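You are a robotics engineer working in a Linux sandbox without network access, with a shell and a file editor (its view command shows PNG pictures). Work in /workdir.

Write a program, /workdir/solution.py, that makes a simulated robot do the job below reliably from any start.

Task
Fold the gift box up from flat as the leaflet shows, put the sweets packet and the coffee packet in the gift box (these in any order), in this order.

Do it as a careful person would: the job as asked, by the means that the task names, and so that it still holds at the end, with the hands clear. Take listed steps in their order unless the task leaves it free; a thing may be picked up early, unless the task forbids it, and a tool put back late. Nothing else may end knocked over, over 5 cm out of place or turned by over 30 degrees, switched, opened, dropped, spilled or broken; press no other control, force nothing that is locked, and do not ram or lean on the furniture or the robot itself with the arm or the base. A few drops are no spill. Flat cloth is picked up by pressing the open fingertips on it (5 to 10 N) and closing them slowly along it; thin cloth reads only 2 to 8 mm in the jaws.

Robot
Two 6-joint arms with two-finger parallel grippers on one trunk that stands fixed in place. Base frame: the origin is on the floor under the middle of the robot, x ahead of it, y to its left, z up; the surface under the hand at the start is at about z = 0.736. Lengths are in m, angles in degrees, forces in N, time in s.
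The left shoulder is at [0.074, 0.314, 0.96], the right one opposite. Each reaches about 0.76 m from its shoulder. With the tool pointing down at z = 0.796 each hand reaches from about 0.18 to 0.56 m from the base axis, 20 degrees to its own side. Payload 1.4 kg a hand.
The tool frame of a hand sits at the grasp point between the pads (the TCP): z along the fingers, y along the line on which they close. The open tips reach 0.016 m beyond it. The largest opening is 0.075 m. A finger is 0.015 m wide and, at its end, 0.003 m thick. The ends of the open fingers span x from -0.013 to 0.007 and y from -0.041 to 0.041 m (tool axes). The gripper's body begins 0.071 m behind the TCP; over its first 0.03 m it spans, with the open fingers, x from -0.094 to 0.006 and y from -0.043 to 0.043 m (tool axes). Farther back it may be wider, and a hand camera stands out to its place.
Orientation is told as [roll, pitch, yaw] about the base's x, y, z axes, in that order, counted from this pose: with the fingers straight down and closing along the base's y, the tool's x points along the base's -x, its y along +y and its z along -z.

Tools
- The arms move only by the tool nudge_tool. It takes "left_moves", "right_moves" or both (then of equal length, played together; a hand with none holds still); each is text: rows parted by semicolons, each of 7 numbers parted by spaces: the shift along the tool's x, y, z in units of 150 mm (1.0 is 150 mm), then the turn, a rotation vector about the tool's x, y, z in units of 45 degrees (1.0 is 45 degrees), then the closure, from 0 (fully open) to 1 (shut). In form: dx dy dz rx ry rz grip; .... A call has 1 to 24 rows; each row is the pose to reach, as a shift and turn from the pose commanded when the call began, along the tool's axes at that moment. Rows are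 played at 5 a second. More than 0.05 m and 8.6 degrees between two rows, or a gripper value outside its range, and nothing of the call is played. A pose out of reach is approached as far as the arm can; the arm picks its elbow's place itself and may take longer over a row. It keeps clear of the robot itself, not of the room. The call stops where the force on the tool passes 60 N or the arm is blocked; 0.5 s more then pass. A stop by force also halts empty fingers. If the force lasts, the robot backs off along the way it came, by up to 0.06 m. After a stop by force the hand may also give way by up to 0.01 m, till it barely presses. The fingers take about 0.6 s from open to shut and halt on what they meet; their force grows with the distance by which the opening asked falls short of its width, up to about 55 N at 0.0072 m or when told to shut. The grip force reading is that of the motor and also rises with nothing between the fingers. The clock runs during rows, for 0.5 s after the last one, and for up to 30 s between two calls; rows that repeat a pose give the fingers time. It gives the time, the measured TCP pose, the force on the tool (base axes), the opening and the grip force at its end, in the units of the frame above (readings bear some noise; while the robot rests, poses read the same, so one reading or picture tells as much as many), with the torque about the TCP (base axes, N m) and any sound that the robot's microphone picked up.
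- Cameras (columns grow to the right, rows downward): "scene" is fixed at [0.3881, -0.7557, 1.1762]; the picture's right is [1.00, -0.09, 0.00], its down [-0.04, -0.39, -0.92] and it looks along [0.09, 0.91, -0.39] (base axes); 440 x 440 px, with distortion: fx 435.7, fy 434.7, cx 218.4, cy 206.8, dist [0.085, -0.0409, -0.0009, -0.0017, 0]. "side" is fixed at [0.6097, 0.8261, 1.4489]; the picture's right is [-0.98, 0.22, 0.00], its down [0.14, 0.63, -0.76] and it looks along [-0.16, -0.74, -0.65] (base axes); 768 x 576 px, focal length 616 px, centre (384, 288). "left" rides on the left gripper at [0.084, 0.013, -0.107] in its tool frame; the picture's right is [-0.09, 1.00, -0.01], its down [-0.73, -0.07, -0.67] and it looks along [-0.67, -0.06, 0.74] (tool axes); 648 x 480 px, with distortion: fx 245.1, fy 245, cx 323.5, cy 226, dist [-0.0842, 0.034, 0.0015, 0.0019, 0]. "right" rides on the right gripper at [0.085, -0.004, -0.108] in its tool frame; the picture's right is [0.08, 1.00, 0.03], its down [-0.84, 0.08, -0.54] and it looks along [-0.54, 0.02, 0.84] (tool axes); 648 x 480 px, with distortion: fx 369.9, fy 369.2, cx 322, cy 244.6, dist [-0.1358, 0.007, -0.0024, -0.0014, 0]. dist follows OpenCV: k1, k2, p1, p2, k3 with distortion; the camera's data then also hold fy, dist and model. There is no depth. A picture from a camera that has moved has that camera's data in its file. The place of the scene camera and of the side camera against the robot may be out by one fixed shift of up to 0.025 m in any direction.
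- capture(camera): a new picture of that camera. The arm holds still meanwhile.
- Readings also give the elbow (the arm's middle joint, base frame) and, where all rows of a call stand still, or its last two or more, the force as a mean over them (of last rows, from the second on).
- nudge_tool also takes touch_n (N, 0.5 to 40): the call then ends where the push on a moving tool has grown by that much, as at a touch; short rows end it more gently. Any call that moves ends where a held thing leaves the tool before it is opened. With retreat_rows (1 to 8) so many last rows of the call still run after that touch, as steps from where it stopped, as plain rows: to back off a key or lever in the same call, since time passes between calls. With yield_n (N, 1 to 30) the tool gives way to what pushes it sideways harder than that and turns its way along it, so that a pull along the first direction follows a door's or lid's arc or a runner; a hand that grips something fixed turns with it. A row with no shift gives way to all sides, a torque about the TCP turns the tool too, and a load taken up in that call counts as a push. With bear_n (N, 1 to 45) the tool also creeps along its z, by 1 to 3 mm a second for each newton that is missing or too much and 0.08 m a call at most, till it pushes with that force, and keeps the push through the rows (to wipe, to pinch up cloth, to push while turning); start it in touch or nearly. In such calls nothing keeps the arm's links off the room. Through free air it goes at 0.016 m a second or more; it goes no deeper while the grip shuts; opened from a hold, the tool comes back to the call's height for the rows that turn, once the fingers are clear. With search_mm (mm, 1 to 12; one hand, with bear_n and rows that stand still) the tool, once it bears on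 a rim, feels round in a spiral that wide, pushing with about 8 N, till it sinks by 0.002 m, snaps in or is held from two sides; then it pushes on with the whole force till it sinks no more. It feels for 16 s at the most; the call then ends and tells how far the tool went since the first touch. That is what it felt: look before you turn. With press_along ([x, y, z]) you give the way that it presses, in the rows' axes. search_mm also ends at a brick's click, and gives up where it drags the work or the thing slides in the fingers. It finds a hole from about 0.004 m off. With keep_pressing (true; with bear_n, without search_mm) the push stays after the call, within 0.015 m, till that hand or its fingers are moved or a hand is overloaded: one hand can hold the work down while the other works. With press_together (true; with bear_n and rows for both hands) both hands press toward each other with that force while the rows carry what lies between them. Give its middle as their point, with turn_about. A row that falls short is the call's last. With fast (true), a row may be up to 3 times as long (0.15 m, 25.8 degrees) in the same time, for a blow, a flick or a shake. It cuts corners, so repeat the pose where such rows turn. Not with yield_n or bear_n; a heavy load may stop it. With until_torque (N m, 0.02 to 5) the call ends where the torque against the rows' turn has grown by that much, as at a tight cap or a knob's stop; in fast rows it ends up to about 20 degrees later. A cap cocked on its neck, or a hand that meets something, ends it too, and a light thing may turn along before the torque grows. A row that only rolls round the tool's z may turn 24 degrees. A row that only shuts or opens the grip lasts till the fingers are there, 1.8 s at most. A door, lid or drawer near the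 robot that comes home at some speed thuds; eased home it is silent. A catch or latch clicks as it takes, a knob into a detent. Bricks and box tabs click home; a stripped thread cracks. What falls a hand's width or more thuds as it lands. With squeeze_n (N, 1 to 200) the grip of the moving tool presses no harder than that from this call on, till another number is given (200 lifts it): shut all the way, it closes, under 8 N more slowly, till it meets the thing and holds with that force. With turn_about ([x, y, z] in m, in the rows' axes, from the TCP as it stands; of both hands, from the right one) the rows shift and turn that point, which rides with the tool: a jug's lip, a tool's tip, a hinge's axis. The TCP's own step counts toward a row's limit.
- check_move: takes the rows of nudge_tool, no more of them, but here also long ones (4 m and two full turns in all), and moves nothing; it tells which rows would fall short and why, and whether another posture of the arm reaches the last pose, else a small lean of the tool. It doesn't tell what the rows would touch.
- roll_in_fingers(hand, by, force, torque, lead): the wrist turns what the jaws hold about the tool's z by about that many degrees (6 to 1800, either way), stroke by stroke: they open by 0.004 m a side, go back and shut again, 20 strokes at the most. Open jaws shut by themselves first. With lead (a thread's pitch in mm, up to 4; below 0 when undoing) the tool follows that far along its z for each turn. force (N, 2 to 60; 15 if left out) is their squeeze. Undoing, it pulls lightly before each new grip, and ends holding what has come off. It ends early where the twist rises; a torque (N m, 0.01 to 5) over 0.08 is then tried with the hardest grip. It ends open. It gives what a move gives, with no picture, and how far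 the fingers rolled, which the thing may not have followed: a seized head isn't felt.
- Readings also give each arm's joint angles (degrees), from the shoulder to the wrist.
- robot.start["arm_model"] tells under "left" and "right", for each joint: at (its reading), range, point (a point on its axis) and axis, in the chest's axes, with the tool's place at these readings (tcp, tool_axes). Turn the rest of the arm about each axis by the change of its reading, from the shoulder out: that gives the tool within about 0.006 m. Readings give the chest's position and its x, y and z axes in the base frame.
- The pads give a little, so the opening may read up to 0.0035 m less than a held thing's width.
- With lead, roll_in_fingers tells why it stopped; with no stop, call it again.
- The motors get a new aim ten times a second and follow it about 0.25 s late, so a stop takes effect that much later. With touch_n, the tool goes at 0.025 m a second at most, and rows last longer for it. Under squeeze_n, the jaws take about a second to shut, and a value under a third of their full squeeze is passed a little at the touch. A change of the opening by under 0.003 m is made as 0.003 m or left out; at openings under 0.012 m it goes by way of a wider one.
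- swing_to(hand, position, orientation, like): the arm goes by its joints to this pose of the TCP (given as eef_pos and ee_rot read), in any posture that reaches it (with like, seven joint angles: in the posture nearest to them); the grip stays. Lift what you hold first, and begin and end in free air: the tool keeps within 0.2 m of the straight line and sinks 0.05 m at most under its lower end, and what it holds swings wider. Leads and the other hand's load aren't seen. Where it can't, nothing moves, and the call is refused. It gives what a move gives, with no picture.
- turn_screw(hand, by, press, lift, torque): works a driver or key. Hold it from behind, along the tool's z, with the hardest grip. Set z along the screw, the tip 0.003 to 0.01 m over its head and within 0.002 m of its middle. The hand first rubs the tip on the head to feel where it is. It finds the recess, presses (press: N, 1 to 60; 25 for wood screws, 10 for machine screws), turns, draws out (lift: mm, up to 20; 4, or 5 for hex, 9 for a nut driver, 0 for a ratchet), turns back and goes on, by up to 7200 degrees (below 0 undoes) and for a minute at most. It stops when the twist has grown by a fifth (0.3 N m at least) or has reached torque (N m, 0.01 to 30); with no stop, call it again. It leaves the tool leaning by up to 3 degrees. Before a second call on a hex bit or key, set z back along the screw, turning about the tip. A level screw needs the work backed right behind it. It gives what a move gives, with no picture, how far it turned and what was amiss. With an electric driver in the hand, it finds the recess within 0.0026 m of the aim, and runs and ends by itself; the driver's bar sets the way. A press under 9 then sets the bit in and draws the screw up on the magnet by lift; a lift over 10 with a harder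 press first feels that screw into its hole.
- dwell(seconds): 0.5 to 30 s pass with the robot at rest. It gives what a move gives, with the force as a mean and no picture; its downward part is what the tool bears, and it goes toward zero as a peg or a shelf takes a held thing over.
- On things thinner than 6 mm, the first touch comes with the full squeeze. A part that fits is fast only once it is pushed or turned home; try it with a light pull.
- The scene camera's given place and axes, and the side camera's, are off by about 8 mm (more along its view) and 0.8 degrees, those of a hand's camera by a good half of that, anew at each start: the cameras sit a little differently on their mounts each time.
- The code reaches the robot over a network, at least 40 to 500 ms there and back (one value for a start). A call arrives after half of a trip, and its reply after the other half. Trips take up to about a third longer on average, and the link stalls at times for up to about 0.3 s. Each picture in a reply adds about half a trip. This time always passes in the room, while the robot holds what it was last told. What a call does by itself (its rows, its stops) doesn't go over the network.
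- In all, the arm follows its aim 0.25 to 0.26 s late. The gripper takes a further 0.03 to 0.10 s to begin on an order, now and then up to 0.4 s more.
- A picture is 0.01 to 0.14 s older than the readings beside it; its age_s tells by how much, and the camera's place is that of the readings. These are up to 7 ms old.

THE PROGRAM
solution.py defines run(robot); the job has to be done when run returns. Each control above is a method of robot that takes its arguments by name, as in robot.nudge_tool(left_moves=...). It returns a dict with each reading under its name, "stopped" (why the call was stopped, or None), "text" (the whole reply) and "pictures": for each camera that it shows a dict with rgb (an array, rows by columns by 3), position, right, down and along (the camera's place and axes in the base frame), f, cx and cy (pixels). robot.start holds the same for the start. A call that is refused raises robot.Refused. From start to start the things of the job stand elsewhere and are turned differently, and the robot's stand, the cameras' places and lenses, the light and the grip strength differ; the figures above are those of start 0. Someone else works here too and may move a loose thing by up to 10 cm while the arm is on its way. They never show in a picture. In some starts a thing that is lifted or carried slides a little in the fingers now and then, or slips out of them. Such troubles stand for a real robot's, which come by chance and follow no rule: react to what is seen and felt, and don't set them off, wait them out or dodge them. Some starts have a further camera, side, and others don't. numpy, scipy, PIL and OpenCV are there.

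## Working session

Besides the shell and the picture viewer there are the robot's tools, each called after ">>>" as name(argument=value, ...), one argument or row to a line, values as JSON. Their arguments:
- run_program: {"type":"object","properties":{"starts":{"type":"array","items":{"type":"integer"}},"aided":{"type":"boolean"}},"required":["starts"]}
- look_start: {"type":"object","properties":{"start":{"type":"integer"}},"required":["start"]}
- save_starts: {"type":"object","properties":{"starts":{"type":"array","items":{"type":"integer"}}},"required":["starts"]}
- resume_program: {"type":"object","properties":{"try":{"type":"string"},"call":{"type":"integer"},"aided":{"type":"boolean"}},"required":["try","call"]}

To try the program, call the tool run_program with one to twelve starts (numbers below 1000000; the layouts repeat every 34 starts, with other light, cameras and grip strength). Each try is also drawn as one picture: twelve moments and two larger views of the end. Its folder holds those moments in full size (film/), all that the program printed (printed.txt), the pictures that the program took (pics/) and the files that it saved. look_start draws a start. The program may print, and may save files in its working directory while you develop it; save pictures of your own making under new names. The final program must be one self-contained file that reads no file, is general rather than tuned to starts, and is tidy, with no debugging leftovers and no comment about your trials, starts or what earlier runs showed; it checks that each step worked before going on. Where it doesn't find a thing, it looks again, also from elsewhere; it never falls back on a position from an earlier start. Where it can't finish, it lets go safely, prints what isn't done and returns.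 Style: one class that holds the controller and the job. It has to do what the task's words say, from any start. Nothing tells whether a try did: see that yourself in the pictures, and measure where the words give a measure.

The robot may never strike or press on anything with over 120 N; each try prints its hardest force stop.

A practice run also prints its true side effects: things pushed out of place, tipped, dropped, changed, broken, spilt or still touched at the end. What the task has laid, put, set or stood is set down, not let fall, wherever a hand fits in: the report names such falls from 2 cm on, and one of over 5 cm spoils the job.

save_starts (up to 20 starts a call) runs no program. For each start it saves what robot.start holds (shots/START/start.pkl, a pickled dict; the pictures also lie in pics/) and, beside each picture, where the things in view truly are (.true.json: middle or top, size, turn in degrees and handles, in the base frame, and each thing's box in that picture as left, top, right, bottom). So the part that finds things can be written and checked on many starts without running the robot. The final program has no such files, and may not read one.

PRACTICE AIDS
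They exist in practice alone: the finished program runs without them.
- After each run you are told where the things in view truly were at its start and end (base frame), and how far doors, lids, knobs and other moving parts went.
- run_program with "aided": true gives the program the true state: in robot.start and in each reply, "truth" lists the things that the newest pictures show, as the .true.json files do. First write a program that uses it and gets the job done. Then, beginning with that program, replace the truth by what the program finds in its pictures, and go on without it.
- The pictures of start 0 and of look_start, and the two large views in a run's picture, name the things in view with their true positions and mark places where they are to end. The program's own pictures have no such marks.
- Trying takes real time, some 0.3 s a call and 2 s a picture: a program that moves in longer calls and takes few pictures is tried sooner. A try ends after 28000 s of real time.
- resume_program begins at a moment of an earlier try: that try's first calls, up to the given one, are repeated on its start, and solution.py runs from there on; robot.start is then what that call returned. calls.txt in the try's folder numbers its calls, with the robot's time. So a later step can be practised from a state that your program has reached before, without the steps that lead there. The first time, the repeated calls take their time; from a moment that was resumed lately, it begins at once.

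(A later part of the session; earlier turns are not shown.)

```bash
cd /workdir && sed -n 520,1000p solution.py
```

```text
    def synchronise(self, side):
        """Gives an arm in free air an absolute aim, which the later relative moves count from."""
        arm = self.arms[side]
        joints = self.read_joints(side)
        goal = self.forward(side, joints)[0]
        angles = Rotation.from_matrix(goal[:3, :3] @ facing(0)).as_euler("xyz", degrees=True)
        try:
            self.reading = self.listen(self.robot.swing_to(
                hand=SIDE_NAME[side], position=(goal[:3, 3] / 1000).tolist(), orientation=angles.tolist()))
        except self.robot.Refused:
            return
        arm.goal, arm.motors, arm.bias = joints, joints, np.zeros(6)

    # ---------------------------------------------------------------- the estimate

    def table(self):
        return self.state[SLOT["table"]][0]

    def angle(self, *crease):
        return self.state[SLOT[crease]][0]

    def place(self):
        """The x, y and yaw of the box."""
        return self.state[SLOT["box"]]

    def on_table(self, place):
        return pose((place[0], place[1], self.table()), rot(place[2] * Z))

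    def assume(self, name, value, spread):
        """Replaces what is known of a quantity."""
        slot = SLOT[name]
        self.state[slot] = value
        self.covariance[slot] = self.covariance[:, slot] = 0
        self.covariance[slot, slot] = np.square(spread)

    def doubt(self, creases, likely, possible):
        """Notes that some creases have been worked on: the next look tries all their possible angles."""
        if not self.is_locked(creases[0]):
            self.doubts[tuple(creases)] = possible
            for crease, angle in zip(creases, likely):
                self.assume(crease, angle, 30)

    def is_locked(self, crease):
        """The tabs of an end hold its own creases, and those of the long walls."""
        return bool(self.locked) if crease[0] == "wall" else crease[-1] in self.locked

    def note_locked(self, side):
        self.locked.add(side)
        self.doubts = {creases: angles for creases, angles in self.doubts.items() if not self.is_locked(creases[0])}
        for crease in filter(self.is_locked, CREASES):
            self.assume(crease, {"top": 83, "inner": 96}.get(crease[0], 89), 1)

    def panel_frames(self):
        """The frame of each panel, and the twists by which the estimated quantities move it."""
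        box = self.on_table(self.place())
        twists = np.zeros((len(self.state), 6))
        twists[SLOT["box"]] = slide_twists(X), slide_twists(Y), turn_twists(box[:3, 3], Z)
        twists[SLOT["table"]] = slide_twists(Z)
        found = {"floor": (box, twists)}
        for name, panel in list(PANELS.items())[1:]:
            frame, twists = found[panel.parent][0], found[panel.parent][1].copy()
            twists[SLOT[name]] = turn_twists(carry(frame, panel.point), frame[:3, :3] @ panel.axis)
            found[name] = frame @ hinged(panel.point, panel.axis * self.angle(*name)), twists
        return [np.array(part) for part in zip(*found.values())]

    def camera(self, view):
        """The true frame of a view's camera, and the twists by which the estimated quantities move it."""
        frame, twists = view.frame, np.zeros((len(self.state), 6))
        if view.name in SIDES:
            joints = view.joints + self.offsets(view.name) + self.state[SLOT["play", view.name]]
            tool, joint_twists = self.forward(view.name, joints)
            frame = tool @ self.arms[view.name].camera
            twists[SLOT["offsets", view.name]] = twists[SLOT["play", view.name]] = joint_twists
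        shift, turn = self.state[SLOT["mount", view.name]].reshape(2, 3)
        frame = frame @ pose(shift, rot(turn))
        axes = frame[:3, :3].T
        twists[SLOT["mount", view.name]] = *slide_twists(axes), *turn_twists(frame[:3, 3], axes)
        return frame, twists

    def update(self, prior, findings, reach):
        """One robust least-squares step from the prior state; gives the covariance that goes with it."""
        slopes, errors, spreads = (np.concatenate([getattr(finding, name) for finding in findings])
                                   for name in ("slopes", "errors", "spreads"))
        weighted = slopes.T / (spreads ** 2 * (1 + (errors / (reach / 4 + spreads / 4)) ** 2))
        known = np.linalg.inv(self.covariance)
        covariance = np.linalg.inv(known + weighted @ slopes)
        self.state += covariance @ (weighted @ errors - known @ (self.state - prior))
        return (covariance + covariance.T) / 2

    # ---------------------------------------------------------------- pictures

    def capture(self, name):
        camera = SIDE_NAME.get(name, name)
        return self.view(name, self.listen(self.robot.capture(camera=camera))["pictures"][camera])

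    def view(self, name, picture):
        """The lens and place of a picture, and maps of its colours relative to the grey of the table."""
        view = SimpleNamespace(
            name=name, tips=None, distortion=picture.get("dist", np.zeros(5)),
            focal=np.array([picture["f"], picture.get("fy", picture["f"])]),
            centre=np.array([picture["cx"], picture["cy"]]),
            frame=pose_from_axes(picture["position"], [picture[axis] for axis in ("right", "down", "along")]))
        if name in SIDES:
            tool = view.frame @ inverse(self.arms[name].camera)
            view.joints = self.backward(name, tool, self.read_joints(name), 0)[0]
        rgb = cv2.GaussianBlur(np.float32(picture["rgb"]), (0, 0), 0.7)
        if name not in SIDES:
            self.black_out_arms(view, rgb)
        grid = np.array([list(product(range(300, 600, 10), range(-450, 450, 10), [self.table()]))])
        greys = sample(rgb, project(view, self.camera(view)[0], grid))[0]
        greys = greys[(greys[:, 0] < 1.35 * greys[:, 1]) & (greys[:, 1] > 45)]
        if len(greys) > 60:
            self.whites[name] = np.median(greys[greys[:, 1] > 0.6 * np.percentile(greys[:, 1], 80)], axis=0)
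        red, green, blue = np.moveaxis(rgb / self.whites.get(name, 150), -1, 0)
        view.light = np.maximum(red, green)
        view.chroma = red - green
        view.tones = np.log(green + 0.15), 4.5 * np.log((red + 0.15) / (blue + 0.15))
        redness = view.chroma / (red + green + 0.12)
        blueness = (blue - green) / (blue + green + 0.12)
        lit = view.light > 0.3

        def evidence(mask):
            return np.float32(np.where(mask, 1, -1 * lit))

        def patches(mask):
            return cv2.morphologyEx(np.uint8(mask), cv2.MORPH_CLOSE, disc(2))

        rosy = (blueness > -2.4 * redness ** 2 - 0.01) & (blueness < 1.4 * redness) & (red > 0.4)
        washed_out = (red > 1.18) & (redness > 0) & (redness + blueness > 0)
        pink = rosy & (redness > 0.055) & (redness < 0.3)
        maybe_pink = (rosy & (redness > 0.033) | washed_out) & (redness < 0.37)
        bottle_green = (redness < -0.015) & (blueness < 0.04) & (redness + blueness < -0.06)
        view.colours = {"box": evidence(redness > 0.29),
                        "sweets": (evidence(patches(pink)) + evidence(patches(maybe_pink))) / 2,
                        "coffee": evidence(patches(bottle_green))}
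        around = disc(4 if name in SIDES else 2)
        closed = cv2.morphologyEx(redness, cv2.MORPH_CLOSE, around)
        brighter = cv2.morphologyEx(green, cv2.MORPH_TOPHAT, around) / (green + 0.05)
        view.cuts = np.minimum((closed - redness) / (np.abs(closed) + 0.05), brighter) * (closed > 0.29)
        if name in SIDES and self.table_edge is None:
            view.tips = self.find_fingertips(view)
        return view

    def black_out_arms(self, view, rgb):
        """Darkens the arms' links in a fixed camera's picture, so that they do not pass for table."""
        camera = self.camera(view)[0]
        for side in SIDES:
            tool, (_, shoulder, elbow, wrist, *_), axes = self.skeleton(side, self.read_joints(side))
            forearm = elbow + FOREARM_OFFSET * np.cross(unit(wrist - elbow), axes[2])
            links = np.linspace((shoulder, forearm, wrist), (elbow, wrist, carry(tool, -80 * Z)), 12)
            for point in np.vstack(links[1:-1]):
                radius = 42 * view.focal[0] / max(100, carry(inverse(camera), point)[2])
                cv2.circle(rgb, np.int32(project(view, camera, point)).tolist(), int(radius), 0, -1)

    def find_fingertips(self, view):
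        """The pixels of the two dark, open fingertips in a hand's picture."""
        mount = self.arms[view.name].camera
        size = int(view.focal[0] * 0.14)
        tips = []
        for left, top in np.int32(project(view, mount, TIP_CORNERS) - size):
            window = view.light[max(top, 0):top + 3 * size, max(left, 0):left + 2 * size]
            if window.shape != (3 * size, 2 * size):
                return None
            dark, bright = np.percentile(window[2 * size:], 15), np.percentile(window[:size // 2], 30)
            mask = cv2.morphologyEx(np.uint8(window < (dark + bright) / 2), cv2.MORPH_OPEN, np.ones((3, 3)))
            count, labels, stats, _ = cv2.connectedComponentsWithStats(mask)
            if count < 2 or bright < dark + 0.25:
                return None
            rows, columns = np.nonzero(labels == 1 + stats[1:, cv2.CC_STAT_AREA].argmax())
            if rows.min() < 3:
                return None
            tips.append((left + columns[rows <= rows.min() + 2].mean(), top + rows.min() - 0.5))
        return np.array(tips)

    @staticmethod
    def point_finding(view, camera, points, pixels, twists, spread):
        """How far some points lie from the pixels at which they were seen."""
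        shown = project(view, camera, points)
        slopes = np.stack([project(view, camera, points + axis) - shown for axis in (X, Y, Z)], -1).reshape(-1, 3)
        good = (length(slopes) > 0) & (length(slopes) < 100) & (pixels.ravel() > -1000)
        return SimpleNamespace(slopes=(wrenches(np.repeat(points, 2, axis=0), unit(slopes)) @ twists.T)[good],
                               errors=(pixels - shown).ravel()[good] / length(slopes[good]),
                               spreads=np.full(good.sum(), spread))

    def fingertip_finding(self, view):
        camera, twists = self.camera(view)
        slot = SLOT["mount", view.name]
        shift, turn = self.state[slot].reshape(2, 3)
        tool = camera @ inverse(self.arms[view.name].camera @ pose(shift, rot(turn)))
        twists[np.setdiff1d(range(len(twists)), slot)] = 0
        return self.point_finding(view, camera, carry(tool, TIP_CORNERS), view.tips, -twists, 1.5)

    def edge_finding(self, view, reach, skipped=()):
        """How far the visible rims of the box lie from the picture's edges.

        Against the table a rim shows as a step out of the red, against other card as the light line
        of its cut edge.
        """
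        frames, twists = self.panel_frames()
        camera, camera_twists = self.camera(view)
        eye = camera[:3, 3]
        turns = frames[RIM.panel, :3, :3]
        points = np.einsum("nij,nj->ni", turns, RIM.place) + frames[RIM.panel, :3, 3]
        along, normal, sight = np.einsum("nij,nj->ni", turns, RIM.along), turns[:, :, 2], unit(eye - points)
        front = np.sign(np.sum(normal * sight, axis=1, keepdims=True))
        outward = unit(np.cross(along, sight)) * front
        distance = length(eye - points)
        beside = points + outward * np.maximum(4.5, 3 * distance / view.focal[0])[:, None]
        backed = np.isfinite(self.first_hit(frames, eye, beside))
        cut_shows = RIM.cut & (np.sum(np.cross(along, normal) * sight, axis=1) > 0.3)
        trusted = np.array([not set(panel.creases) & set(skipped) for panel in PANELS.values()])
        used = (self.first_hit(frames, eye, points) > distance - 2.5) & (cut_shows | ~backed) & trusted[RIM.panel]
        points = points + CARD / 2 * normal * front * ~backed[:, None]

        pixels = project(view, camera, points)
        direction = project(view, camera, points + outward) - pixels
        scale = np.clip(length(direction), 0.1, 5)
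        span = int(min(2 * reach * scale.max(), 90)) + 3
        steps = np.arange(-span, span + 1) / 2

        def profile(image, shift=0):
            return sample(image, pixels[:, None] + unit(direction)[:, None] * (steps + shift)[:, None])

        colour = view.colours["box"]
        fall = (profile(view.chroma, -1) - profile(view.chroma, 1)) / (np.abs(profile(view.chroma, -3)) + 0.05)
        fall *= (profile(colour, -3) > 0.5) & (profile(colour, 3) < -0.5)
        share = np.abs(steps) / np.maximum(reach * scale, 1.5)[:, None]
        response = np.where(backed[:, None], profile(view.cuts), fall / 2) * (share <= 1) * (1 - 0.3 * share)
        found = used & (response.max(axis=1) > 0.1)
        in_sight = (np.abs(profile(colour, -3) * profile(colour, 3)) > 0.2)[:, span]
        missed = used & ~found & in_sight
        slopes = np.einsum("nk,nsk->ns", wrenches(points, outward)[found], twists[RIM.panel[found]] - camera_twists)
        return SimpleNamespace(slopes=slopes, errors=(steps[response.argmax(axis=1)] / scale)[found],
                               spreads=3 * np.hypot(0.6 / scale[found], 0.7),
                               found=found.sum(), missed=np.where(backed, 0.3, 1)[missed].sum())

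    @staticmethod
    def first_hit(frames, eye, points):
        """How far rays from an eye toward some points go until they meet a panel."""
        nearest, rays = np.full(len(points), np.inf), unit(points - eye)
        for frame, panel in zip(frames, PANELS.values()):
            start, ways = carry(inverse(frame), eye), rays @ frame[:3, :3]
            distance = (CARD / 2 - start[2]) / (ways[:, 2] + 1e-12)
            inward = np.cross(Z, np.roll(panel.corners, -1, axis=0) - panel.corners)
            inside = ((start + ways * distance[:, None]) @ inward.T >= np.sum(panel.corners * inward, axis=1)).all(1)
            nearest = np.where(inside & (distance > 0), np.minimum(nearest, distance), nearest)
        return nearest

    def match(self, views, colour, solids, guess, span, turn_span, cell=4):
        """The place near a guess at which a thing best covers its colour, and how well (1 for each view)."""
        extent = length(np.vstack(solids)).max()
        size, shifts = int((extent + 120) / cell), int(span / cell)
        steps = np.arange(-size - shifts, size + shifts + 1) * cell
        grid = np.concatenate(np.meshgrid(guess[0] + steps, guess[1] + steps, self.table()), axis=-1)
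        cameras = [self.camera(view)[0] for view in views]
        maps = [sample(view.colours[colour], project(view, camera, grid)) for view, camera in zip(views, cameras)]
        best, best_score = guess, -np.inf
        for yaw in guess[2] + np.linspace(-turn_span, turn_span, 2 * int(turn_span * RAD * extent / cell / 3.5) + 3):
            scores = 0
            for camera, evidence in zip(cameras, maps):
                eye, stencil = camera[:3, 3], np.zeros((2 * size + 1,) * 2, np.float32)
                for solid in solids:
                    rays = carry(self.on_table((*guess[:2], yaw)), solid) - eye
                    shadow = eye + rays * (self.table() - eye[2]) / np.minimum(rays[:, 2:], -20)
                    corners = np.int32(((shadow[:, :2] - guess[:2]) / cell + size) * 16)
                    cv2.fillConvexPoly(stencil, cv2.convexHull(corners), 1, shift=4)
                stencil = 2 * stencil - cv2.dilate(stencil, disc(extent / 7 / cell))
                scores = scores + cv2.matchTemplate(evidence, stencil / np.abs(stencil).sum(), cv2.TM_CCORR)
            _, score, _, cells = cv2.minMaxLoc(scores)
            if score > best_score:
                best, best_score = np.r_[guess[:2] + (np.array(cells) - shifts) * cell, yaw], score
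        return best, best_score

    def match_box(self, views, span, turn_span):
        frames = self.panel_frames()[0]
        solids = [carry(inverse(frames[0]) @ frame, panel.corners) for frame, panel in zip(frames, PANELS.values())]
        return self.match(views, "box", solids, self.place(), span, turn_span)

    def locate_box(self, span=120, turn_span=24, aligning=False):
        """Fits the estimate to the newest views, and tells what share of the box's rims they show.

        While the cameras are still being aligned, each view is first searched by itself.
        """
        for side in SIDES:
            self.assume(("play", side), 0, FIRST_SPREAD[SLOT["play", side]])
        for crease in CREASES:
            self.covariance[SLOT[crease], SLOT[crease]] += 9 * (self.angle(*crease) > 3 and not self.is_locked(crease))
        self.assume("box", self.match_box(self.views, span, turn_span)[0], (50, 50, 20))
        prior = self.state.copy()

        def refine(reach, skipped=()):
            edges = [self.edge_finding(view, reach, skipped) for view in self.views]
            tips = [self.fingertip_finding(view) for view in self.views if view.tips is not None]
            return self.update(prior, edges + tips, reach)

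        def tally(slot=None, angles=None):
            if slot is not None:
                self.state[slot] = angles
            edges = [self.edge_finding(view, 3) for view in self.views]
            return np.sum([(finding.found, finding.missed) for finding in edges], axis=0)

        if aligning:
            self.update(prior, [self.outline_finding(view) for view in self.views], 200)
            for reach in (24, 18, 14):
                refine(reach)
        for reach in (10, 7):
            refine(reach, sum(self.doubts, ()))
        for creases, possible in self.doubts.items():
            slot = np.concatenate([SLOT[crease] for crease in creases])
            self.state[slot] = prior[slot] = max(possible, key=lambda angles: tally(slot, angles) @ (1, -1))
        self.doubts = {}
        self.covariance = [refine(reach) for reach in (6, 4, 3)][-1]
        found, missed = tally()
        return found / (found + missed + 10)

    def outline_finding(self, view):
        """How far the blank lies from where one view alone shows it."""
        seen, score = self.match_box([view], 100, 10)
        camera, camera_twists = self.camera(view)
        frames, twists = self.panel_frames()
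        corners = PANELS["floor"].corners
        return self.point_finding(view, camera, carry(frames[0], corners),
                                  project(view, camera, carry(self.on_table(seen), corners)),
                                  twists[0] - camera_twists, 4 if score > 0.3 else 100)

    def locate_table_edge(self, nearest, farthest):
        """Finds the line along the table across which its colour changes most: how clearly, its x, its slope."""
        xs, ys = np.meshgrid(np.arange(nearest - 4, farthest + 4, 2), np.arange(-500, 500, 8))
        lines = []
        for slope in np.arange(-0.22, 0.22, 0.01):
            grid, scores = np.dstack([xs + slope * ys, ys, np.full(xs.shape, self.table())]), 0
            for view in self.views:
                pixels = project(view, self.camera(view)[0], grid)
                tones = np.dstack([cv2.medianBlur(sample(tone, pixels), 5) for tone in view.tones])
                table, no_card = sample(view.colours["box"] < 0, pixels), sample(view.colours["box"] < 1, pixels)
                step = np.clip(length(tones[:, 4:] - tones[:, :-4]) - 0.1, 0, 0.3)
                scores = scores + np.mean(step * table[:, 4:] * no_card[:, :-4], axis=0)
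            scores = np.convolve(scores, np.ones(3) / 3, "same")
            lines.append((scores.max(), xs[0, 2 + scores.argmax()], slope))
        return max(lines)

    def locate_packet(self, name, views, guess, span, upright=False):
        """Where the views show a packet best, and how well."""
        solids = [packet_points(name, upright)]
        rough = self.match(views, name, solids, np.array(guess, float), span, 90)[0]
        closer = self.match(views, name, solids, rough, 24, 90, cell=2)[0]
        return self.match(views, name, solids, closer, 6, 9, cell=1)

    # ---------------------------------------------------------------- looking

    def free_sides(self):
        return [side for side in SIDES if not self.holder or self.holder[0] != side]

    def lookout(self, side, x, y, turn, distance=200):
        """The way point from which a hand's camera sees a spot of the table beside the fingers."""
        spot, in_view = np.array([x, y, self.table()]), np.array([47 - 0.36 * distance, 0, distance])
        return key(spot, self.leaning(side, turn, [spot], in_view), OPEN, point=in_view)

    def withdraw(self, goals):
        """Takes the hands up and to places in free air, and mends aims that have gone astray."""
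        for side in goals:
            if carry(self.aim(side).pose, TIP)[2] < self.table() + 70:
                self.rise(side, 90)
        self.travel(goals)
        for side, goal in goals.items():
            if length(self.lag(side)) > 13:
                self.synchronise(side)
                self.move(side, goal, hold=1)

    def stand_aside(self, side):
        self.withdraw({side: self.lookout(side, 390, side * 260, across(side))})

    def take_views(self, turn=across, ahead=0, apart=110, distance=200):
        """Brings the free hands' cameras to bear on the box and takes pictures with all cameras."""
        x, y = np.clip(self.place()[:2], (340, -120), (470, 120))
        self.withdraw({side: self.lookout(side, x + ahead, y + side * apart, turn(side), distance)
                       for side in self.free_sides()})
        self.views = [self.capture(name) for name in self.fixed_cameras + self.free_sides()]

    def look(self, **viewpoint):
        """Brings the estimate of the box up to date; failing that, searches more widely from elsewhere."""
        self.take_views(**viewpoint)
        if self.fit_box(0.68):
            return
        for ahead, enough in ((-40, 0.62), (40, 0.5)):
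            self.take_views(lambda side: across(side, 10) if self.holder else facing(0, 10), ahead, 150)
            if self.fit_box(enough) if self.holder else self.fit_box(enough, 240, 88):
                return
            for crease in set(CREASES) - set(sum(self.doubts, ())):
                if self.angle(*crease) > 3:
                    self.doubt([crease], [self.angle(*crease)], range(0, 120, 4))
        raise RuntimeError("the box is not to be seen")

    def glance(self):
        """Checks, with the hands where they are, that the box still stands in its place."""
        self.views = [self.capture(name) for name in (*self.fixed_cameras, *SIDES)]
        self.fit_box(0.55)

    def fit_box(self, enough, *search, **options):
        """Fits the estimate to the newest views, and takes that back if too few rims bear it out."""
        before = self.state.copy(), self.covariance.copy(), self.doubts
        if self.locate_box(*search, **options) > enough:
            if self.holder:
                self.anchor = (self.place() - carry(self.tool(self.holder[0]), TIP))[:2]
            return True
        self.state, self.covariance, self.doubts = before
        return False

    def calibrate(self):
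        """Finds the blank, and learns from it how the cameras and the joint readings are off."""
        for side in SIDES:
            self.synchronise(side)
        self.assume("box", (420, 0, 0), (100, 100, 30))
        self.views = [self.view(name, self.robot.start["pictures"][name]) for name in self.fixed_cameras]
        for ahead, apart in ((0, 130), (-60, 200), (60, 200)):
            self.state[SLOT["box"]] = self.match_box(self.views, 260, 90)[0]
            self.take_views(lambda side: facing(0, 10), ahead, apart)
            if self.fit_box(0.55, aligning=True):
                break
        else:
            raise RuntimeError("the flat box is not to be seen")
        self.look(turn=lambda side: facing(-side * 45, 28), ahead=50, apart=70, distance=130)
        self.look(turn=lambda side: rot(-side * 30 * X) @ facing(0), ahead=-40, apart=110, distance=140)
        self.look(turn=lambda side: facing(-side * 60), apart=130, distance=110)

    def find_packet(self, name, afresh=False):
        """Finds a packet in the newest views, or else by looking over the table, where fewer views will do."""
        lookouts = ((None, None, 0.28), (430, 290, 0.24), (300, 250, 0.2), (520, 200, 0.17), (220, 340, 0.12),
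                    (400, 200, 0.12))
        for x, y, enough in lookouts[afresh:]:
            if x:
                turn = facing(0, self.grasp_pitch(x) - 10)
                self.withdraw({side: self.lookout(side, x, side * y, turn) for side in SIDES})
                self.views = [self.capture(camera) for camera in (*self.fixed_cameras, *SIDES)]
            places = [self.locate_packet(name, self.views, (410, side * 300, 0), 305) for side in SIDES]
            place, score = max(places, key=lambda found: found[1])
            on_end, end_score = self.locate_packet(name, self.views, place, 90, True)
            upright = end_score / len(self.views) > max(score / len(self.views) + 0.2, 0.42)
            if upright or score > enough * len(self.views):
                self.packets[name], self.upright[name] = on_end if upright else place, upright
                return
        raise RuntimeError(f"the {name} packet is not to be seen")

    def seen_in_box(self, name):
        """Tells whether the hands' newest views show the top of a packet inside the folded box."""
        if len(self.locked) < 2:
            return False
        top = packet_points(name)[1::2] + CARD * Z
        place, score = self.match([view for view in self.views if view.name in SIDES], name, [top],
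                                  self.place(), 90, 90, cell=2)
        x, y, _ = carry(inverse(self.on_table(self.place())), place)
        if score < 0.38 or abs(x) > WALL_CREASE - 15 or abs(y) > END_CREASE - 20:
            return False
        self.packets[name] = place
        return True

    def cover_in_jaws(self, name, side):
        """How well a hand's camera shows the held packet's colour where it was gripped."""
        view = self.capture(side)
        pixels = project(view, self.carried @ self.arms[side].camera, [packet_points(name, count=9)])
        return sample(view.colours[name], pixels).mean()

    def look_round(self):
        """Brings the box and both packets up to date."""
        self.look()
        self.packed = set(filter(self.seen_in_box, PACKETS))
        for name in PACKETS:
            if name not in self.packed:
                self.find_packet(name)

    def note_table_edge(self):
        """Where no edge shows, the table reaches almost as near to the robot as the things that lie on it."""
        corners = carry(self.on_table(self.place()), np.vstack([panel.corners for panel in PANELS.values()]))
        resting = np.vstack([corners, *self.packets.values()])
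        nearest = np.min(resting[:, 0] + 0.18 * np.abs(resting[:, 1]))
        clearness, x, slope = self.locate_table_edge(230, max(250, nearest + 80))
        self.table_edge = x + 60 * abs(slope) + 3 if clearness > 0.27 else nearest + 30

    # ---------------------------------------------------------------- making room

    def drag(self, side, start, end, press=0):
```

```bash
cd /workdir && sed -n 1000,1400p solution.py
```

```text
    def drag(self, side, start, end, press=0):
        """Brings the shut fingertips down at one place and draws them to another."""
        turn = self.leaning(side, facing(-side * 60, 15), [start, start + 55 * Z, end])
        self.withdraw({side: key(end + 80 * Z, turn, 0)})
        self.move(side, key(start + 55 * Z, turn), free=True)
        self.move(side, key(start, turn), key(start, turn, force=-press * Z), key(end, turn, force=-press * Z),
                  step=10, hold=1)
        self.move(side, key(end - self.lag(side), turn), key(end + 10 * unit(start - end) + 20 * Z, turn))

    def shift_blank(self):
        """Slides the blank toward its station by a press on its middle or, if the fingers slip, by an edge."""
        before = self.place()
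        side = LEFT if before[1] > 0 else RIGHT
        self.stand_aside(-side)
        goal = self.station(side * max(60, self.sideways()))
        start, end = (carry(self.on_table(place), CARD * Z) for place in (before, goal))
        self.drag(side, start, end + 30 * unit(end - start), press=10)
        self.state[SLOT["box"][:2]] = (before + goal)[:2] / 2
        self.look()
        if length(self.place() - before) < 15:
            behind = np.copysign(1, (start - end) @ rot(before[2] * Z) @ X)
            stroke = (behind * 85, side * 195, 0), (-behind * 15, side * 185, 0)
            self.stand_aside(-side)
            self.drag(side, *carry(self.on_table(self.place()), stroke), press=6)
            self.look()

    def station(self, y=0, reserve=70):
        """The place at which the box is worked on: within easy reach, its floor on the table."""
        return np.array([np.clip(self.table_edge + reserve, 390, 380 + reserve), y, 0])

    def sideways(self):
        """The farther out the box has to stay, the nearer it is drawn to the hand that raises a wall."""
        return 50 + 1.7 * (self.station()[0] - 390)

    def clear_of_work(self):
        """How far to the side a packet must keep from the middle to be out of the hands' way."""
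        return max(315, 255 + self.sideways())

    def distance_aside(self, name, place):
        """How far a packet's nearest corner lies to the side of a place."""
        corners = packet_points(name, self.upright[name])
        return np.abs(carry(inverse(self.on_table(place)) @ self.on_table(self.packets[name]), corners)[:, 1]).min()

    def put_aside(self, name, side):
        """Sets the held packet down out of the hands' way and within easy reach."""
        start = self.packets[name]
        spot = np.array([max(390, self.table_edge + 130), side * (self.clear_of_work() + 53), 0])
        corner = np.array([spot[0], *start[1:]] if start[0] > spot[0] else [start[0] + 25, spot[1], start[2]])
        self.bring(name, side, [(start, 10), (corner, 10), (spot, 10)])
        self.set_down(name, side, spot, 0)
        self.look_under_hand(name, side)

    # ---------------------------------------------------------------- the packets

    @staticmethod
    def grasp_pitch(x):
        """Close to the robot's stand, the hand has to lean the other way to keep its camera clear of it."""
        return np.interp(x, (215, 345), (-20, 20))

    def grasp(self, name, side):
        """A way point with the jaws astride a packet, if the hand reaches one; turns its place to match.

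        A packet that lies partly under the robot's stand is taken by its outer end.
        """
        place = self.packets[name]
        bearing = np.arctan2(*(place - self.arms[side].points[0])[1::-1]) / RAD
        place[2] = (place[2] - bearing + 90) % 180 - 90 + bearing
        outward = np.clip(218 - place[0], 0, 34) * cos(place[2])
        spot = carry(self.on_table(place), (outward, 0, 9 + self.upright[name] * UPRIGHT_GRIP))
        for pitch in self.grasp_pitch(place[0]) + (0, -10, -20, 10):
            way_point = key(spot, facing(place[2], pitch), OPEN)
            if self.reaches(side, way_point, raised(way_point, 80)):
                return way_point
        return None

    @staticmethod
    def hovering(grasp, height):
        """A way point over a grasp, far enough out for the hand's camera to see past the robot's stand."""
        return changed(grasp, pose=pose((max(0, 250 - grasp.pose[0, 3]), 0, height)) @ grasp.pose)

    def pull_nearer(self, name, side):
        """Hooks the shut fingers behind a packet and draws it toward the shoulder."""
        place = self.packets[name]
        way = (self.arms[side].points[0] - place) * (1, 1, 0)
        depth = np.abs(rot(-place[2] * Z) @ unit(way)) @ PACKETS[name] / 2
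        behind = np.r_[place[:2], self.table() + 14] - unit(way) * (depth + 18)
        self.drag(side, behind, behind + unit(way) * (length(way) - 420))

    def look_under_hand(self, name, side):
        """Finds a packet anew with the camera of the hand over it; tells how far it was from its place."""
        self.state[SLOT["play", side]] = 0
        before = self.packets[name]
        self.packets[name], score = self.locate_packet(name, [self.capture(side)], before, 40, self.upright[name])
        if score < 0.28:
            self.find_packet(name, afresh=True)
            return np.inf
        return length((self.packets[name] - before)[:2])

    def close_gently(self, name, side):
        """Shuts the jaws on a packet until they hold it firmly enough, or it begins to give.

        Even a small order moves them by a whole stride, which can crush a light carton. So they
        feel their way: they open again after each such stride, and end a millimetre narrower each time.
        """
        narrowest, reopening, stride, touch = 1.12 * PACKETS[name][1], 2 * JAW_STRIDE - 1, JAW_STRIDE, 0
        for _ in range(300):
            before = self.width(side)
            if before < narrowest + 1.5 or abs(stride) < 0.2:
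                change = max(JAW_STRIDE, round(narrowest + reopening - before))
            else:
                change = -np.clip(before - narrowest - 0.9, 1.1, JAW_STRIDE)
            if all(self.creep_jaws(side, before + change) > (1 if touch else 2) for _ in range(2)):
                touch = max(touch, self.width(side))
                if self.squeeze(side) > self.firmness[name] or self.width(side) < touch - 1.2:
                    return
            elif self.width(side) < touch - 1.2:
                touch = 0
            narrowest, stride = min(narrowest, self.width(side)), before - self.width(side)
            if change < -1.9:
                reopening = JAW_STRIDE if stride > JAW_STRIDE + 0.5 else 2 * JAW_STRIDE - 1
            if narrowest < 0.8 * min(PACKETS[name]):
                break
        raise RuntimeError(f"the {name} packet is not in the jaws")

    def pick_up(self, name):
        """Takes hold of a packet, and tells with which hand."""
        for looks in range(7):
            side = LEFT if self.packets[name][1] > 0 else RIGHT
            grasp = self.grasp(name, side)
            self.stand_aside(-side)
            if not grasp:
                if looks:
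                    self.pull_nearer(name, side)
                self.find_packet(name, afresh=True)
                continue
            self.withdraw({side: self.lookout(side, 400, self.packets[name][1], facing(0, 10))})
            self.travel({side: self.hovering(grasp, 65)})
            if self.look_under_hand(name, side) < 15 and self.grasp(name, side):
                break
        else:
            raise RuntimeError(f"the {name} packet cannot be reached")
        grasp = self.grasp(name, side)
        self.travel({side: raised(grasp, 55)})
        self.move(side, raised(grasp, 36), free=True)
        self.move(side, raised(grasp, 10), step=8, hold=1)
        if self.lag(side)[2] < -7:
            raise RuntimeError(f"a finger came down on the {name} packet")
        self.move(side, grasp, step=8)
        self.close_gently(name, side)
        self.carried = inverse(self.on_table(self.packets[name])) @ grasp.pose
        if self.upright[name]:
            self.carried[2, 3] -= UPRIGHT_GRIP
            self.lay_flat(name, side, UPRIGHT_GRIP + 12)
            raise RuntimeError(f"the {name} packet had to be laid flat first")
        return side

    def bring(self, name, side, stops, **options):
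        """Carries the held packet through places, each at its height over the table."""
        self.move(side, *(self.aim(side, pose=pose(height * Z) @ self.on_table(place) @ self.carried)
                          for place, height in stops), **options)
        self.packets[name] = np.array(stops[-1][0], float)
        if self.squeeze(side) < 0.8:
            self.firmness[name] = FIRMER_GRIP
            raise RuntimeError(f"the {name} packet has slipped out")

    def set_down(self, name, side, place, height):
        """Lowers the held packet and lets go of it; if it has tipped in the jaws, it is first rocked flat."""
        self.bring(name, side, [(place, height - 4)], step=5, hold=1)
        if self.lag(side)[2] < -11:
            along = 14 * rot(place[2] * Z) @ X
            self.bring(name, side, [(place + way * along, height - 4) for way in (1, -1, 1, 0)], step=5, hold=1)
        self.carried = None
        self.grip(side, min(OPEN, self.width(side) + 16))
        self.rise(side, 75)
        self.grip(side, OPEN)

    def lay_flat(self, name, side, height):
        """Draws a packet that hangs by one end slantwise down, so that it trails on the table until it lies flat."""
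        spot = self.station(side * (self.clear_of_work() + 53))
        self.bring(name, side, [(self.packets[name], height), (spot + 130 * X, height)])
        self.bring(name, side, [(spot, 0)], step=6)
        self.set_down(name, side, spot, 0)

    def side_of_box(self, name):
        return LEFT if carry(inverse(self.on_table(self.place())), self.packets[name])[1] > 0 else RIGHT

    def replace_box(self, side, detour):
        """Takes the folded box back to its station; a detour to one side pushes away what lies against it there."""
        self.hold(side, NEAR if self.place()[0] > self.station()[0] - 35 else FAR, detour)
        self.release()
        self.look_round()

    def pack(self, name):
        """Lays a packet across the free half of the box, or aside if the hand leans too far to fit in."""
        half = -self.side_of_box(*self.packed) if self.packed else self.side_of_box(name)
        crowded = self.distance_aside(name, self.place()) < END_CREASE + 38
        if crowded or length(self.place() - self.station()) > 60:
            self.replace_box(half, crowded * self.side_of_box(name) * 80)
            return
        side = self.pick_up(name)
        if self.grasp_pitch(self.packets[name][0]) < 10:
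            self.put_aside(name, side)
            return

        def along_box(y):
            return np.r_[carry(self.on_table(self.place()), y * Y)[:2], self.place()[2]]

        self.glance()
        beside, clear, gripped = along_box(side * 190), WALL_HEIGHT + 32, self.cover_in_jaws(name, side)
        self.bring(name, side, [(np.r_[beside[0], self.packets[name][1:]], 10), (beside, 10), (beside, clear)])
        if self.cover_in_jaws(name, side) < gripped - 0.33:
            self.lay_flat(name, side, clear - 10)
            raise RuntimeError(f"the {name} packet has tipped in the jaws")
        self.bring(name, side, [(along_box(half * 45), clear)], free=True)
        self.glance()
        self.bring(name, side, [(along_box(half * 45), clear), (along_box(half * 45), 12)], step=12)
        self.set_down(name, side, along_box(half * 45), CARD)
        self.look_round()

    # ---------------------------------------------------------------- the long walls

    def at(self, place, turn, opening=None, force=(0, 0, 0), point=TIP):
        """A way point given in the box frame."""
        box = self.on_table(self.place())
        return key(carry(box, place), box[:3, :3] @ turn, opening, box[:3, :3] @ force, point)

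    def prying(self, side, wall, roll, width=68, effort=0):
        """A way point with one fingertip on the floor and the other rolled up with the wall's edge."""
        return self.at((wall * (WALL_CREASE + WALL_HEIGHT - width), side * 45, CARD),
                       rot(-wall * roll * Y) @ across(side, 0), 45, (-wall * 14 * effort, 0, -36 - 20 * effort),
                       fingertip(-side * wall, width))

    def land_beside_edge(self, side, wall, margin, tilt):
        """Sets one fingertip on the table against a flat wall's edge, and then the other on the floor."""
        edge = WALL_CREASE + WALL_HEIGHT * cos(self.angle("wall", wall))

        def beside(gap, lean, push, press):
            return self.at((wall * (edge + gap), side * 45, 0), rot(wall * lean * Y) @ across(side, 0), OPEN,
                           (-wall * push, 0, -press), fingertip(side * wall, OPEN))

        landed = beside(margin, 6, 0, 3)
        self.travel({side: raised(landed, 70)})
        self.move(side, raised(landed, 10), step=10, free=True)
        self.move(side, landed, beside(-3, 6, 2, 3), step=4, hold=1)
        self.move(side, changed(beside(0, tilt, 0, 35), point=TIP), step=4, force_step=6, hold=1)

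    def break_crease(self, side, wall):
        """Lifts a flat wall a little: one finger pins the floor, the other bears on the edge and rolls up."""
        margin, tilt, effort = PRIES[sum(self.slips.values()) % len(PRIES)]
        before = self.angle("wall", wall)
        self.slips[side] += 1
        self.land_beside_edge(side, wall, margin, tilt)
        self.doubt([("wall", wall)], [15], range(0, 60, 2))
        self.move(side, self.aim(side, opening=45), hold=3, squeeze_n=16)
        rolls = [self.prying(side, wall, roll, self.width(side), effort)
                 for roll in np.r_[0:10:2, np.linspace(10, 30, int(8 + 18 * effort))]]
        self.move(side, *rolls[:3], force_step=6)
        self.move(side, *rolls[3:], hold=15, squeeze_n=19 + 6 * effort)
        self.move(side, changed(self.prying(side, wall, 16, self.width(side)), force=-15 * Z), force_step=6)
        self.grip(side, OPEN)
        self.move(side, raised(self.aim(side), 3), force_step=8)
        self.look()
        if self.angle("wall", wall) > before + 3:
            self.slips[side] -= 1

    @staticmethod
    def wall_span(angle, depth):
        """The opening at which the jaws just hold a wall; below 82 degrees it lies slantwise in them."""
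        slant = np.maximum(0, 82 - angle)
        return CARD / cos(slant) + depth * tan(slant)

    def astride(self, side, wall, angle, depth=26, slack=(0, 0), lowest=None, press=0):
        """A way point with the jaws round a wall's edge: shut, or with slack outside and inside it."""
        lean = rot(wall * (90 - max(angle, 82)) * Y)
        turn = lean @ across(side)
        width = min(OPEN, self.wall_span(angle, depth) + sum(slack))
        crease = wall * WALL_CREASE, side * 60, CARD / 2
        edge = crease + rot(wall * (90 - angle) * Y) @ (wall * CARD / 2, 0, WALL_HEIGHT)
        place = edge + lean @ (wall * (slack[0] - width / 2), 0, -depth)
        if lowest is not None:
            place += lean[:, 2] * (lowest - place[2] + np.abs(turn[2, :2]) @ (6, width / 2 + 3.3)) / lean[2, 2]
        return self.at(place, turn, width if any(slack) else 0, -press * Z)

    def wedge_up(self, side, wall):
        """Shuts the jaws on a slanting wall, which sets it upright, and creases it beyond that."""
        angle = self.angle("wall", wall)
        depth = min(30, WALL_HEIGHT * sin(angle) - 2)
        around = self.astride(side, wall, angle, depth, (12, 15), lowest=1)
        self.travel({side: raised(around, 70)})
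        self.doubt([("wall", wall)], [60], range(0, 110, 3))
        self.move(side, raised(around, 9), step=12, free=True)
        self.move(side, around, self.astride(side, wall, angle, depth, (-4, 28), lowest=1), step=5, hold=2)
        self.state[SLOT["box"]] -= 3 * wall * rot(self.place()[2] * Z) @ X
        self.move(side, self.astride(side, wall, angle, depth, lowest=1), hold=4, squeeze_n=30)
        angles = np.arange(angle, 82, 0.25)
        rows = np.cumsum(np.maximum(-np.gradient(self.wall_span(angles, depth)) / 2, 0.25 / 4))
        self.move(side, *(self.astride(side, wall, passed, depth)
                          for passed in np.interp(np.arange(1, rows[-1] + 1), rows, angles)), hold=2)
        self.move(side, *(self.astride(side, wall, passed, depth, press=5) for passed in np.linspace(82, 114, 7)),
                  hold=14, squeeze_n=60)
        if not 1 < self.width(side) < 8:
            self.slips[side] += 1
            raise RuntimeError("the wall has slipped out of the jaws")
        self.move(side, *(self.astride(side, wall, passed, depth) for passed in np.linspace(110, 88, 5)))
        for_other_wall = self.station(side * self.sideways(), 105 if wall == FAR else 70)
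        self.draw_box(side, wall, self.station() if self.stands(-wall) else for_other_wall, depth)
        self.grip(side, 40)
        self.look()

    def draw_box(self, side, wall, goal, depth=26):
        """Draws the box to a place by the wall in the jaws; it is turned near the robot."""
        start = self.place()
        turning = abs(sin(start[2]))
        midway = goal[0] - 30 * turning, goal[1] + (side * 100 - goal[1]) * turning, start[2]
        path = []
        for place in np.linspace(midway, goal, 2 + int(abs(start[2]) / 8)):
            self.state[SLOT["box"]] = place
            path.append(self.astride(side, wall, 88, depth))
        self.move(side, *path, step=15)

    def stands(self, wall):
        return self.angle("wall", wall) > 42

    def turn_frame_round(self):
        """The blank is the same from both ends, so its frame may be taken either way round."""
        self.state[SLOT["box"][2]] -= np.copysign(180, self.place()[2])
        for wall, angle in [(wall, self.angle("wall", -wall)) for wall in WALLS]:
            self.assume(("wall", wall), angle, 1)

    def strain(self, side, wall):
        """How awkward it is for a hand to raise a wall where the blank lies now."""
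        ends = [self.prying(side, wall, roll) for roll in (-6, 32)]
        ends += [self.astride(side, wall, angle, 14) for angle in (15, 118)]
        if self.stands(wall) or not self.reaches(side, *ends):
            return np.inf
        spot = ends[0].pose[:2, 3]
        stretch = abs(length(spot - self.arms[side].points[0, :2]) - 380)
        too_near = max(0, max(290, self.table_edge + 10 + 0.18 * abs(spot[1])) - spot[0])
        begun = self.angle("wall", wall) > 6
        return stretch + 4 * too_near + 1.5 * abs(self.place()[2]) + 45 * self.slips[side] - 200 * begun

    def raise_wall(self):
        """Takes the handiest of the long walls a step further."""
        options = []
        for turned in (True, False):
            self.turn_frame_round()
            options += [(self.strain(side, wall), turned, side, wall) for side, wall in product(SIDES, WALLS)]
        strain, turned, side, wall = min(options)
        if np.isinf(strain) or self.place()[0] < min(self.table_edge + 40, self.station()[0] - 25):
            self.shift_blank()
            return
        if turned:
            self.turn_frame_round()
        self.stand_aside(-side)
        if self.angle("wall", wall) < np.interp(sum(self.slips.values()), (1, 2, 16), (11, 18, 11)):
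            self.break_crease(side, wall)
        else:
            self.wedge_up(side, wall)

    def hold(self, side, wall, y=0):
        """Has one hand hold the box down at its station by a wall, which it keeps upright."""
        if self.holder != (side, wall):
            self.release()
            angle = self.angle("wall", wall)
            around = self.astride(side, wall, angle, slack=(24, 18))
            self.travel({side: raised(around, 55)})
            self.doubt([("wall", wall)], [88], range(30, 120, 3))
            self.move(side, around, free=True)
            self.move(side, self.astride(side, wall, angle), hold=4, squeeze_n=50)
            self.move(side, *(self.astride(side, wall, passed) for passed in np.linspace(angle, 88, 8)))
            self.holder = side, wall
        elif length(self.place() - self.station(y)) < 15 and self.width(side) > 1:
            return
        if not 1 < self.width(side) < 8:
            raise RuntimeError("the wall is not in the jaws")
        self.draw_box(side, wall, self.station(y))
        self.move(side, self.astride(side, wall, 88, press=8), hold=1)
        self.look()

    def follow_holder(self):
        """The held box has moved as far as the hand that holds it."""
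        self.state[SLOT["box"][:2]] = self.anchor + carry(self.tool(self.holder[0]), TIP)[:2]

    def push(self, side, *way_points, **options):
        """Works on the held box, while the holding arm braces itself."""
        braced = self.aim(-side, force=-way_points[-1].force * (0.8, 0.8, 0) - 10 * Z)
        self.move_both({side: way_points, -side: [self.aim(-side)] * (len(way_points) - 1) + [braced]}, **options)
        self.follow_holder()

    def release(self):
        if self.holder:
            self.hold(*self.holder)
            (side, wall), self.holder = self.holder, None
            self.doubt([("wall", wall)], [80], range(30, 120, 3))
            self.move(side, self.aim(side, opening=38, force=0 * Z), hold=2)
            self.look()

    def push_wall_over(self, wall):
        """Folds a wall far inward, so that it springs back no farther than upright."""
        self.hold(RIGHT, -wall)
```

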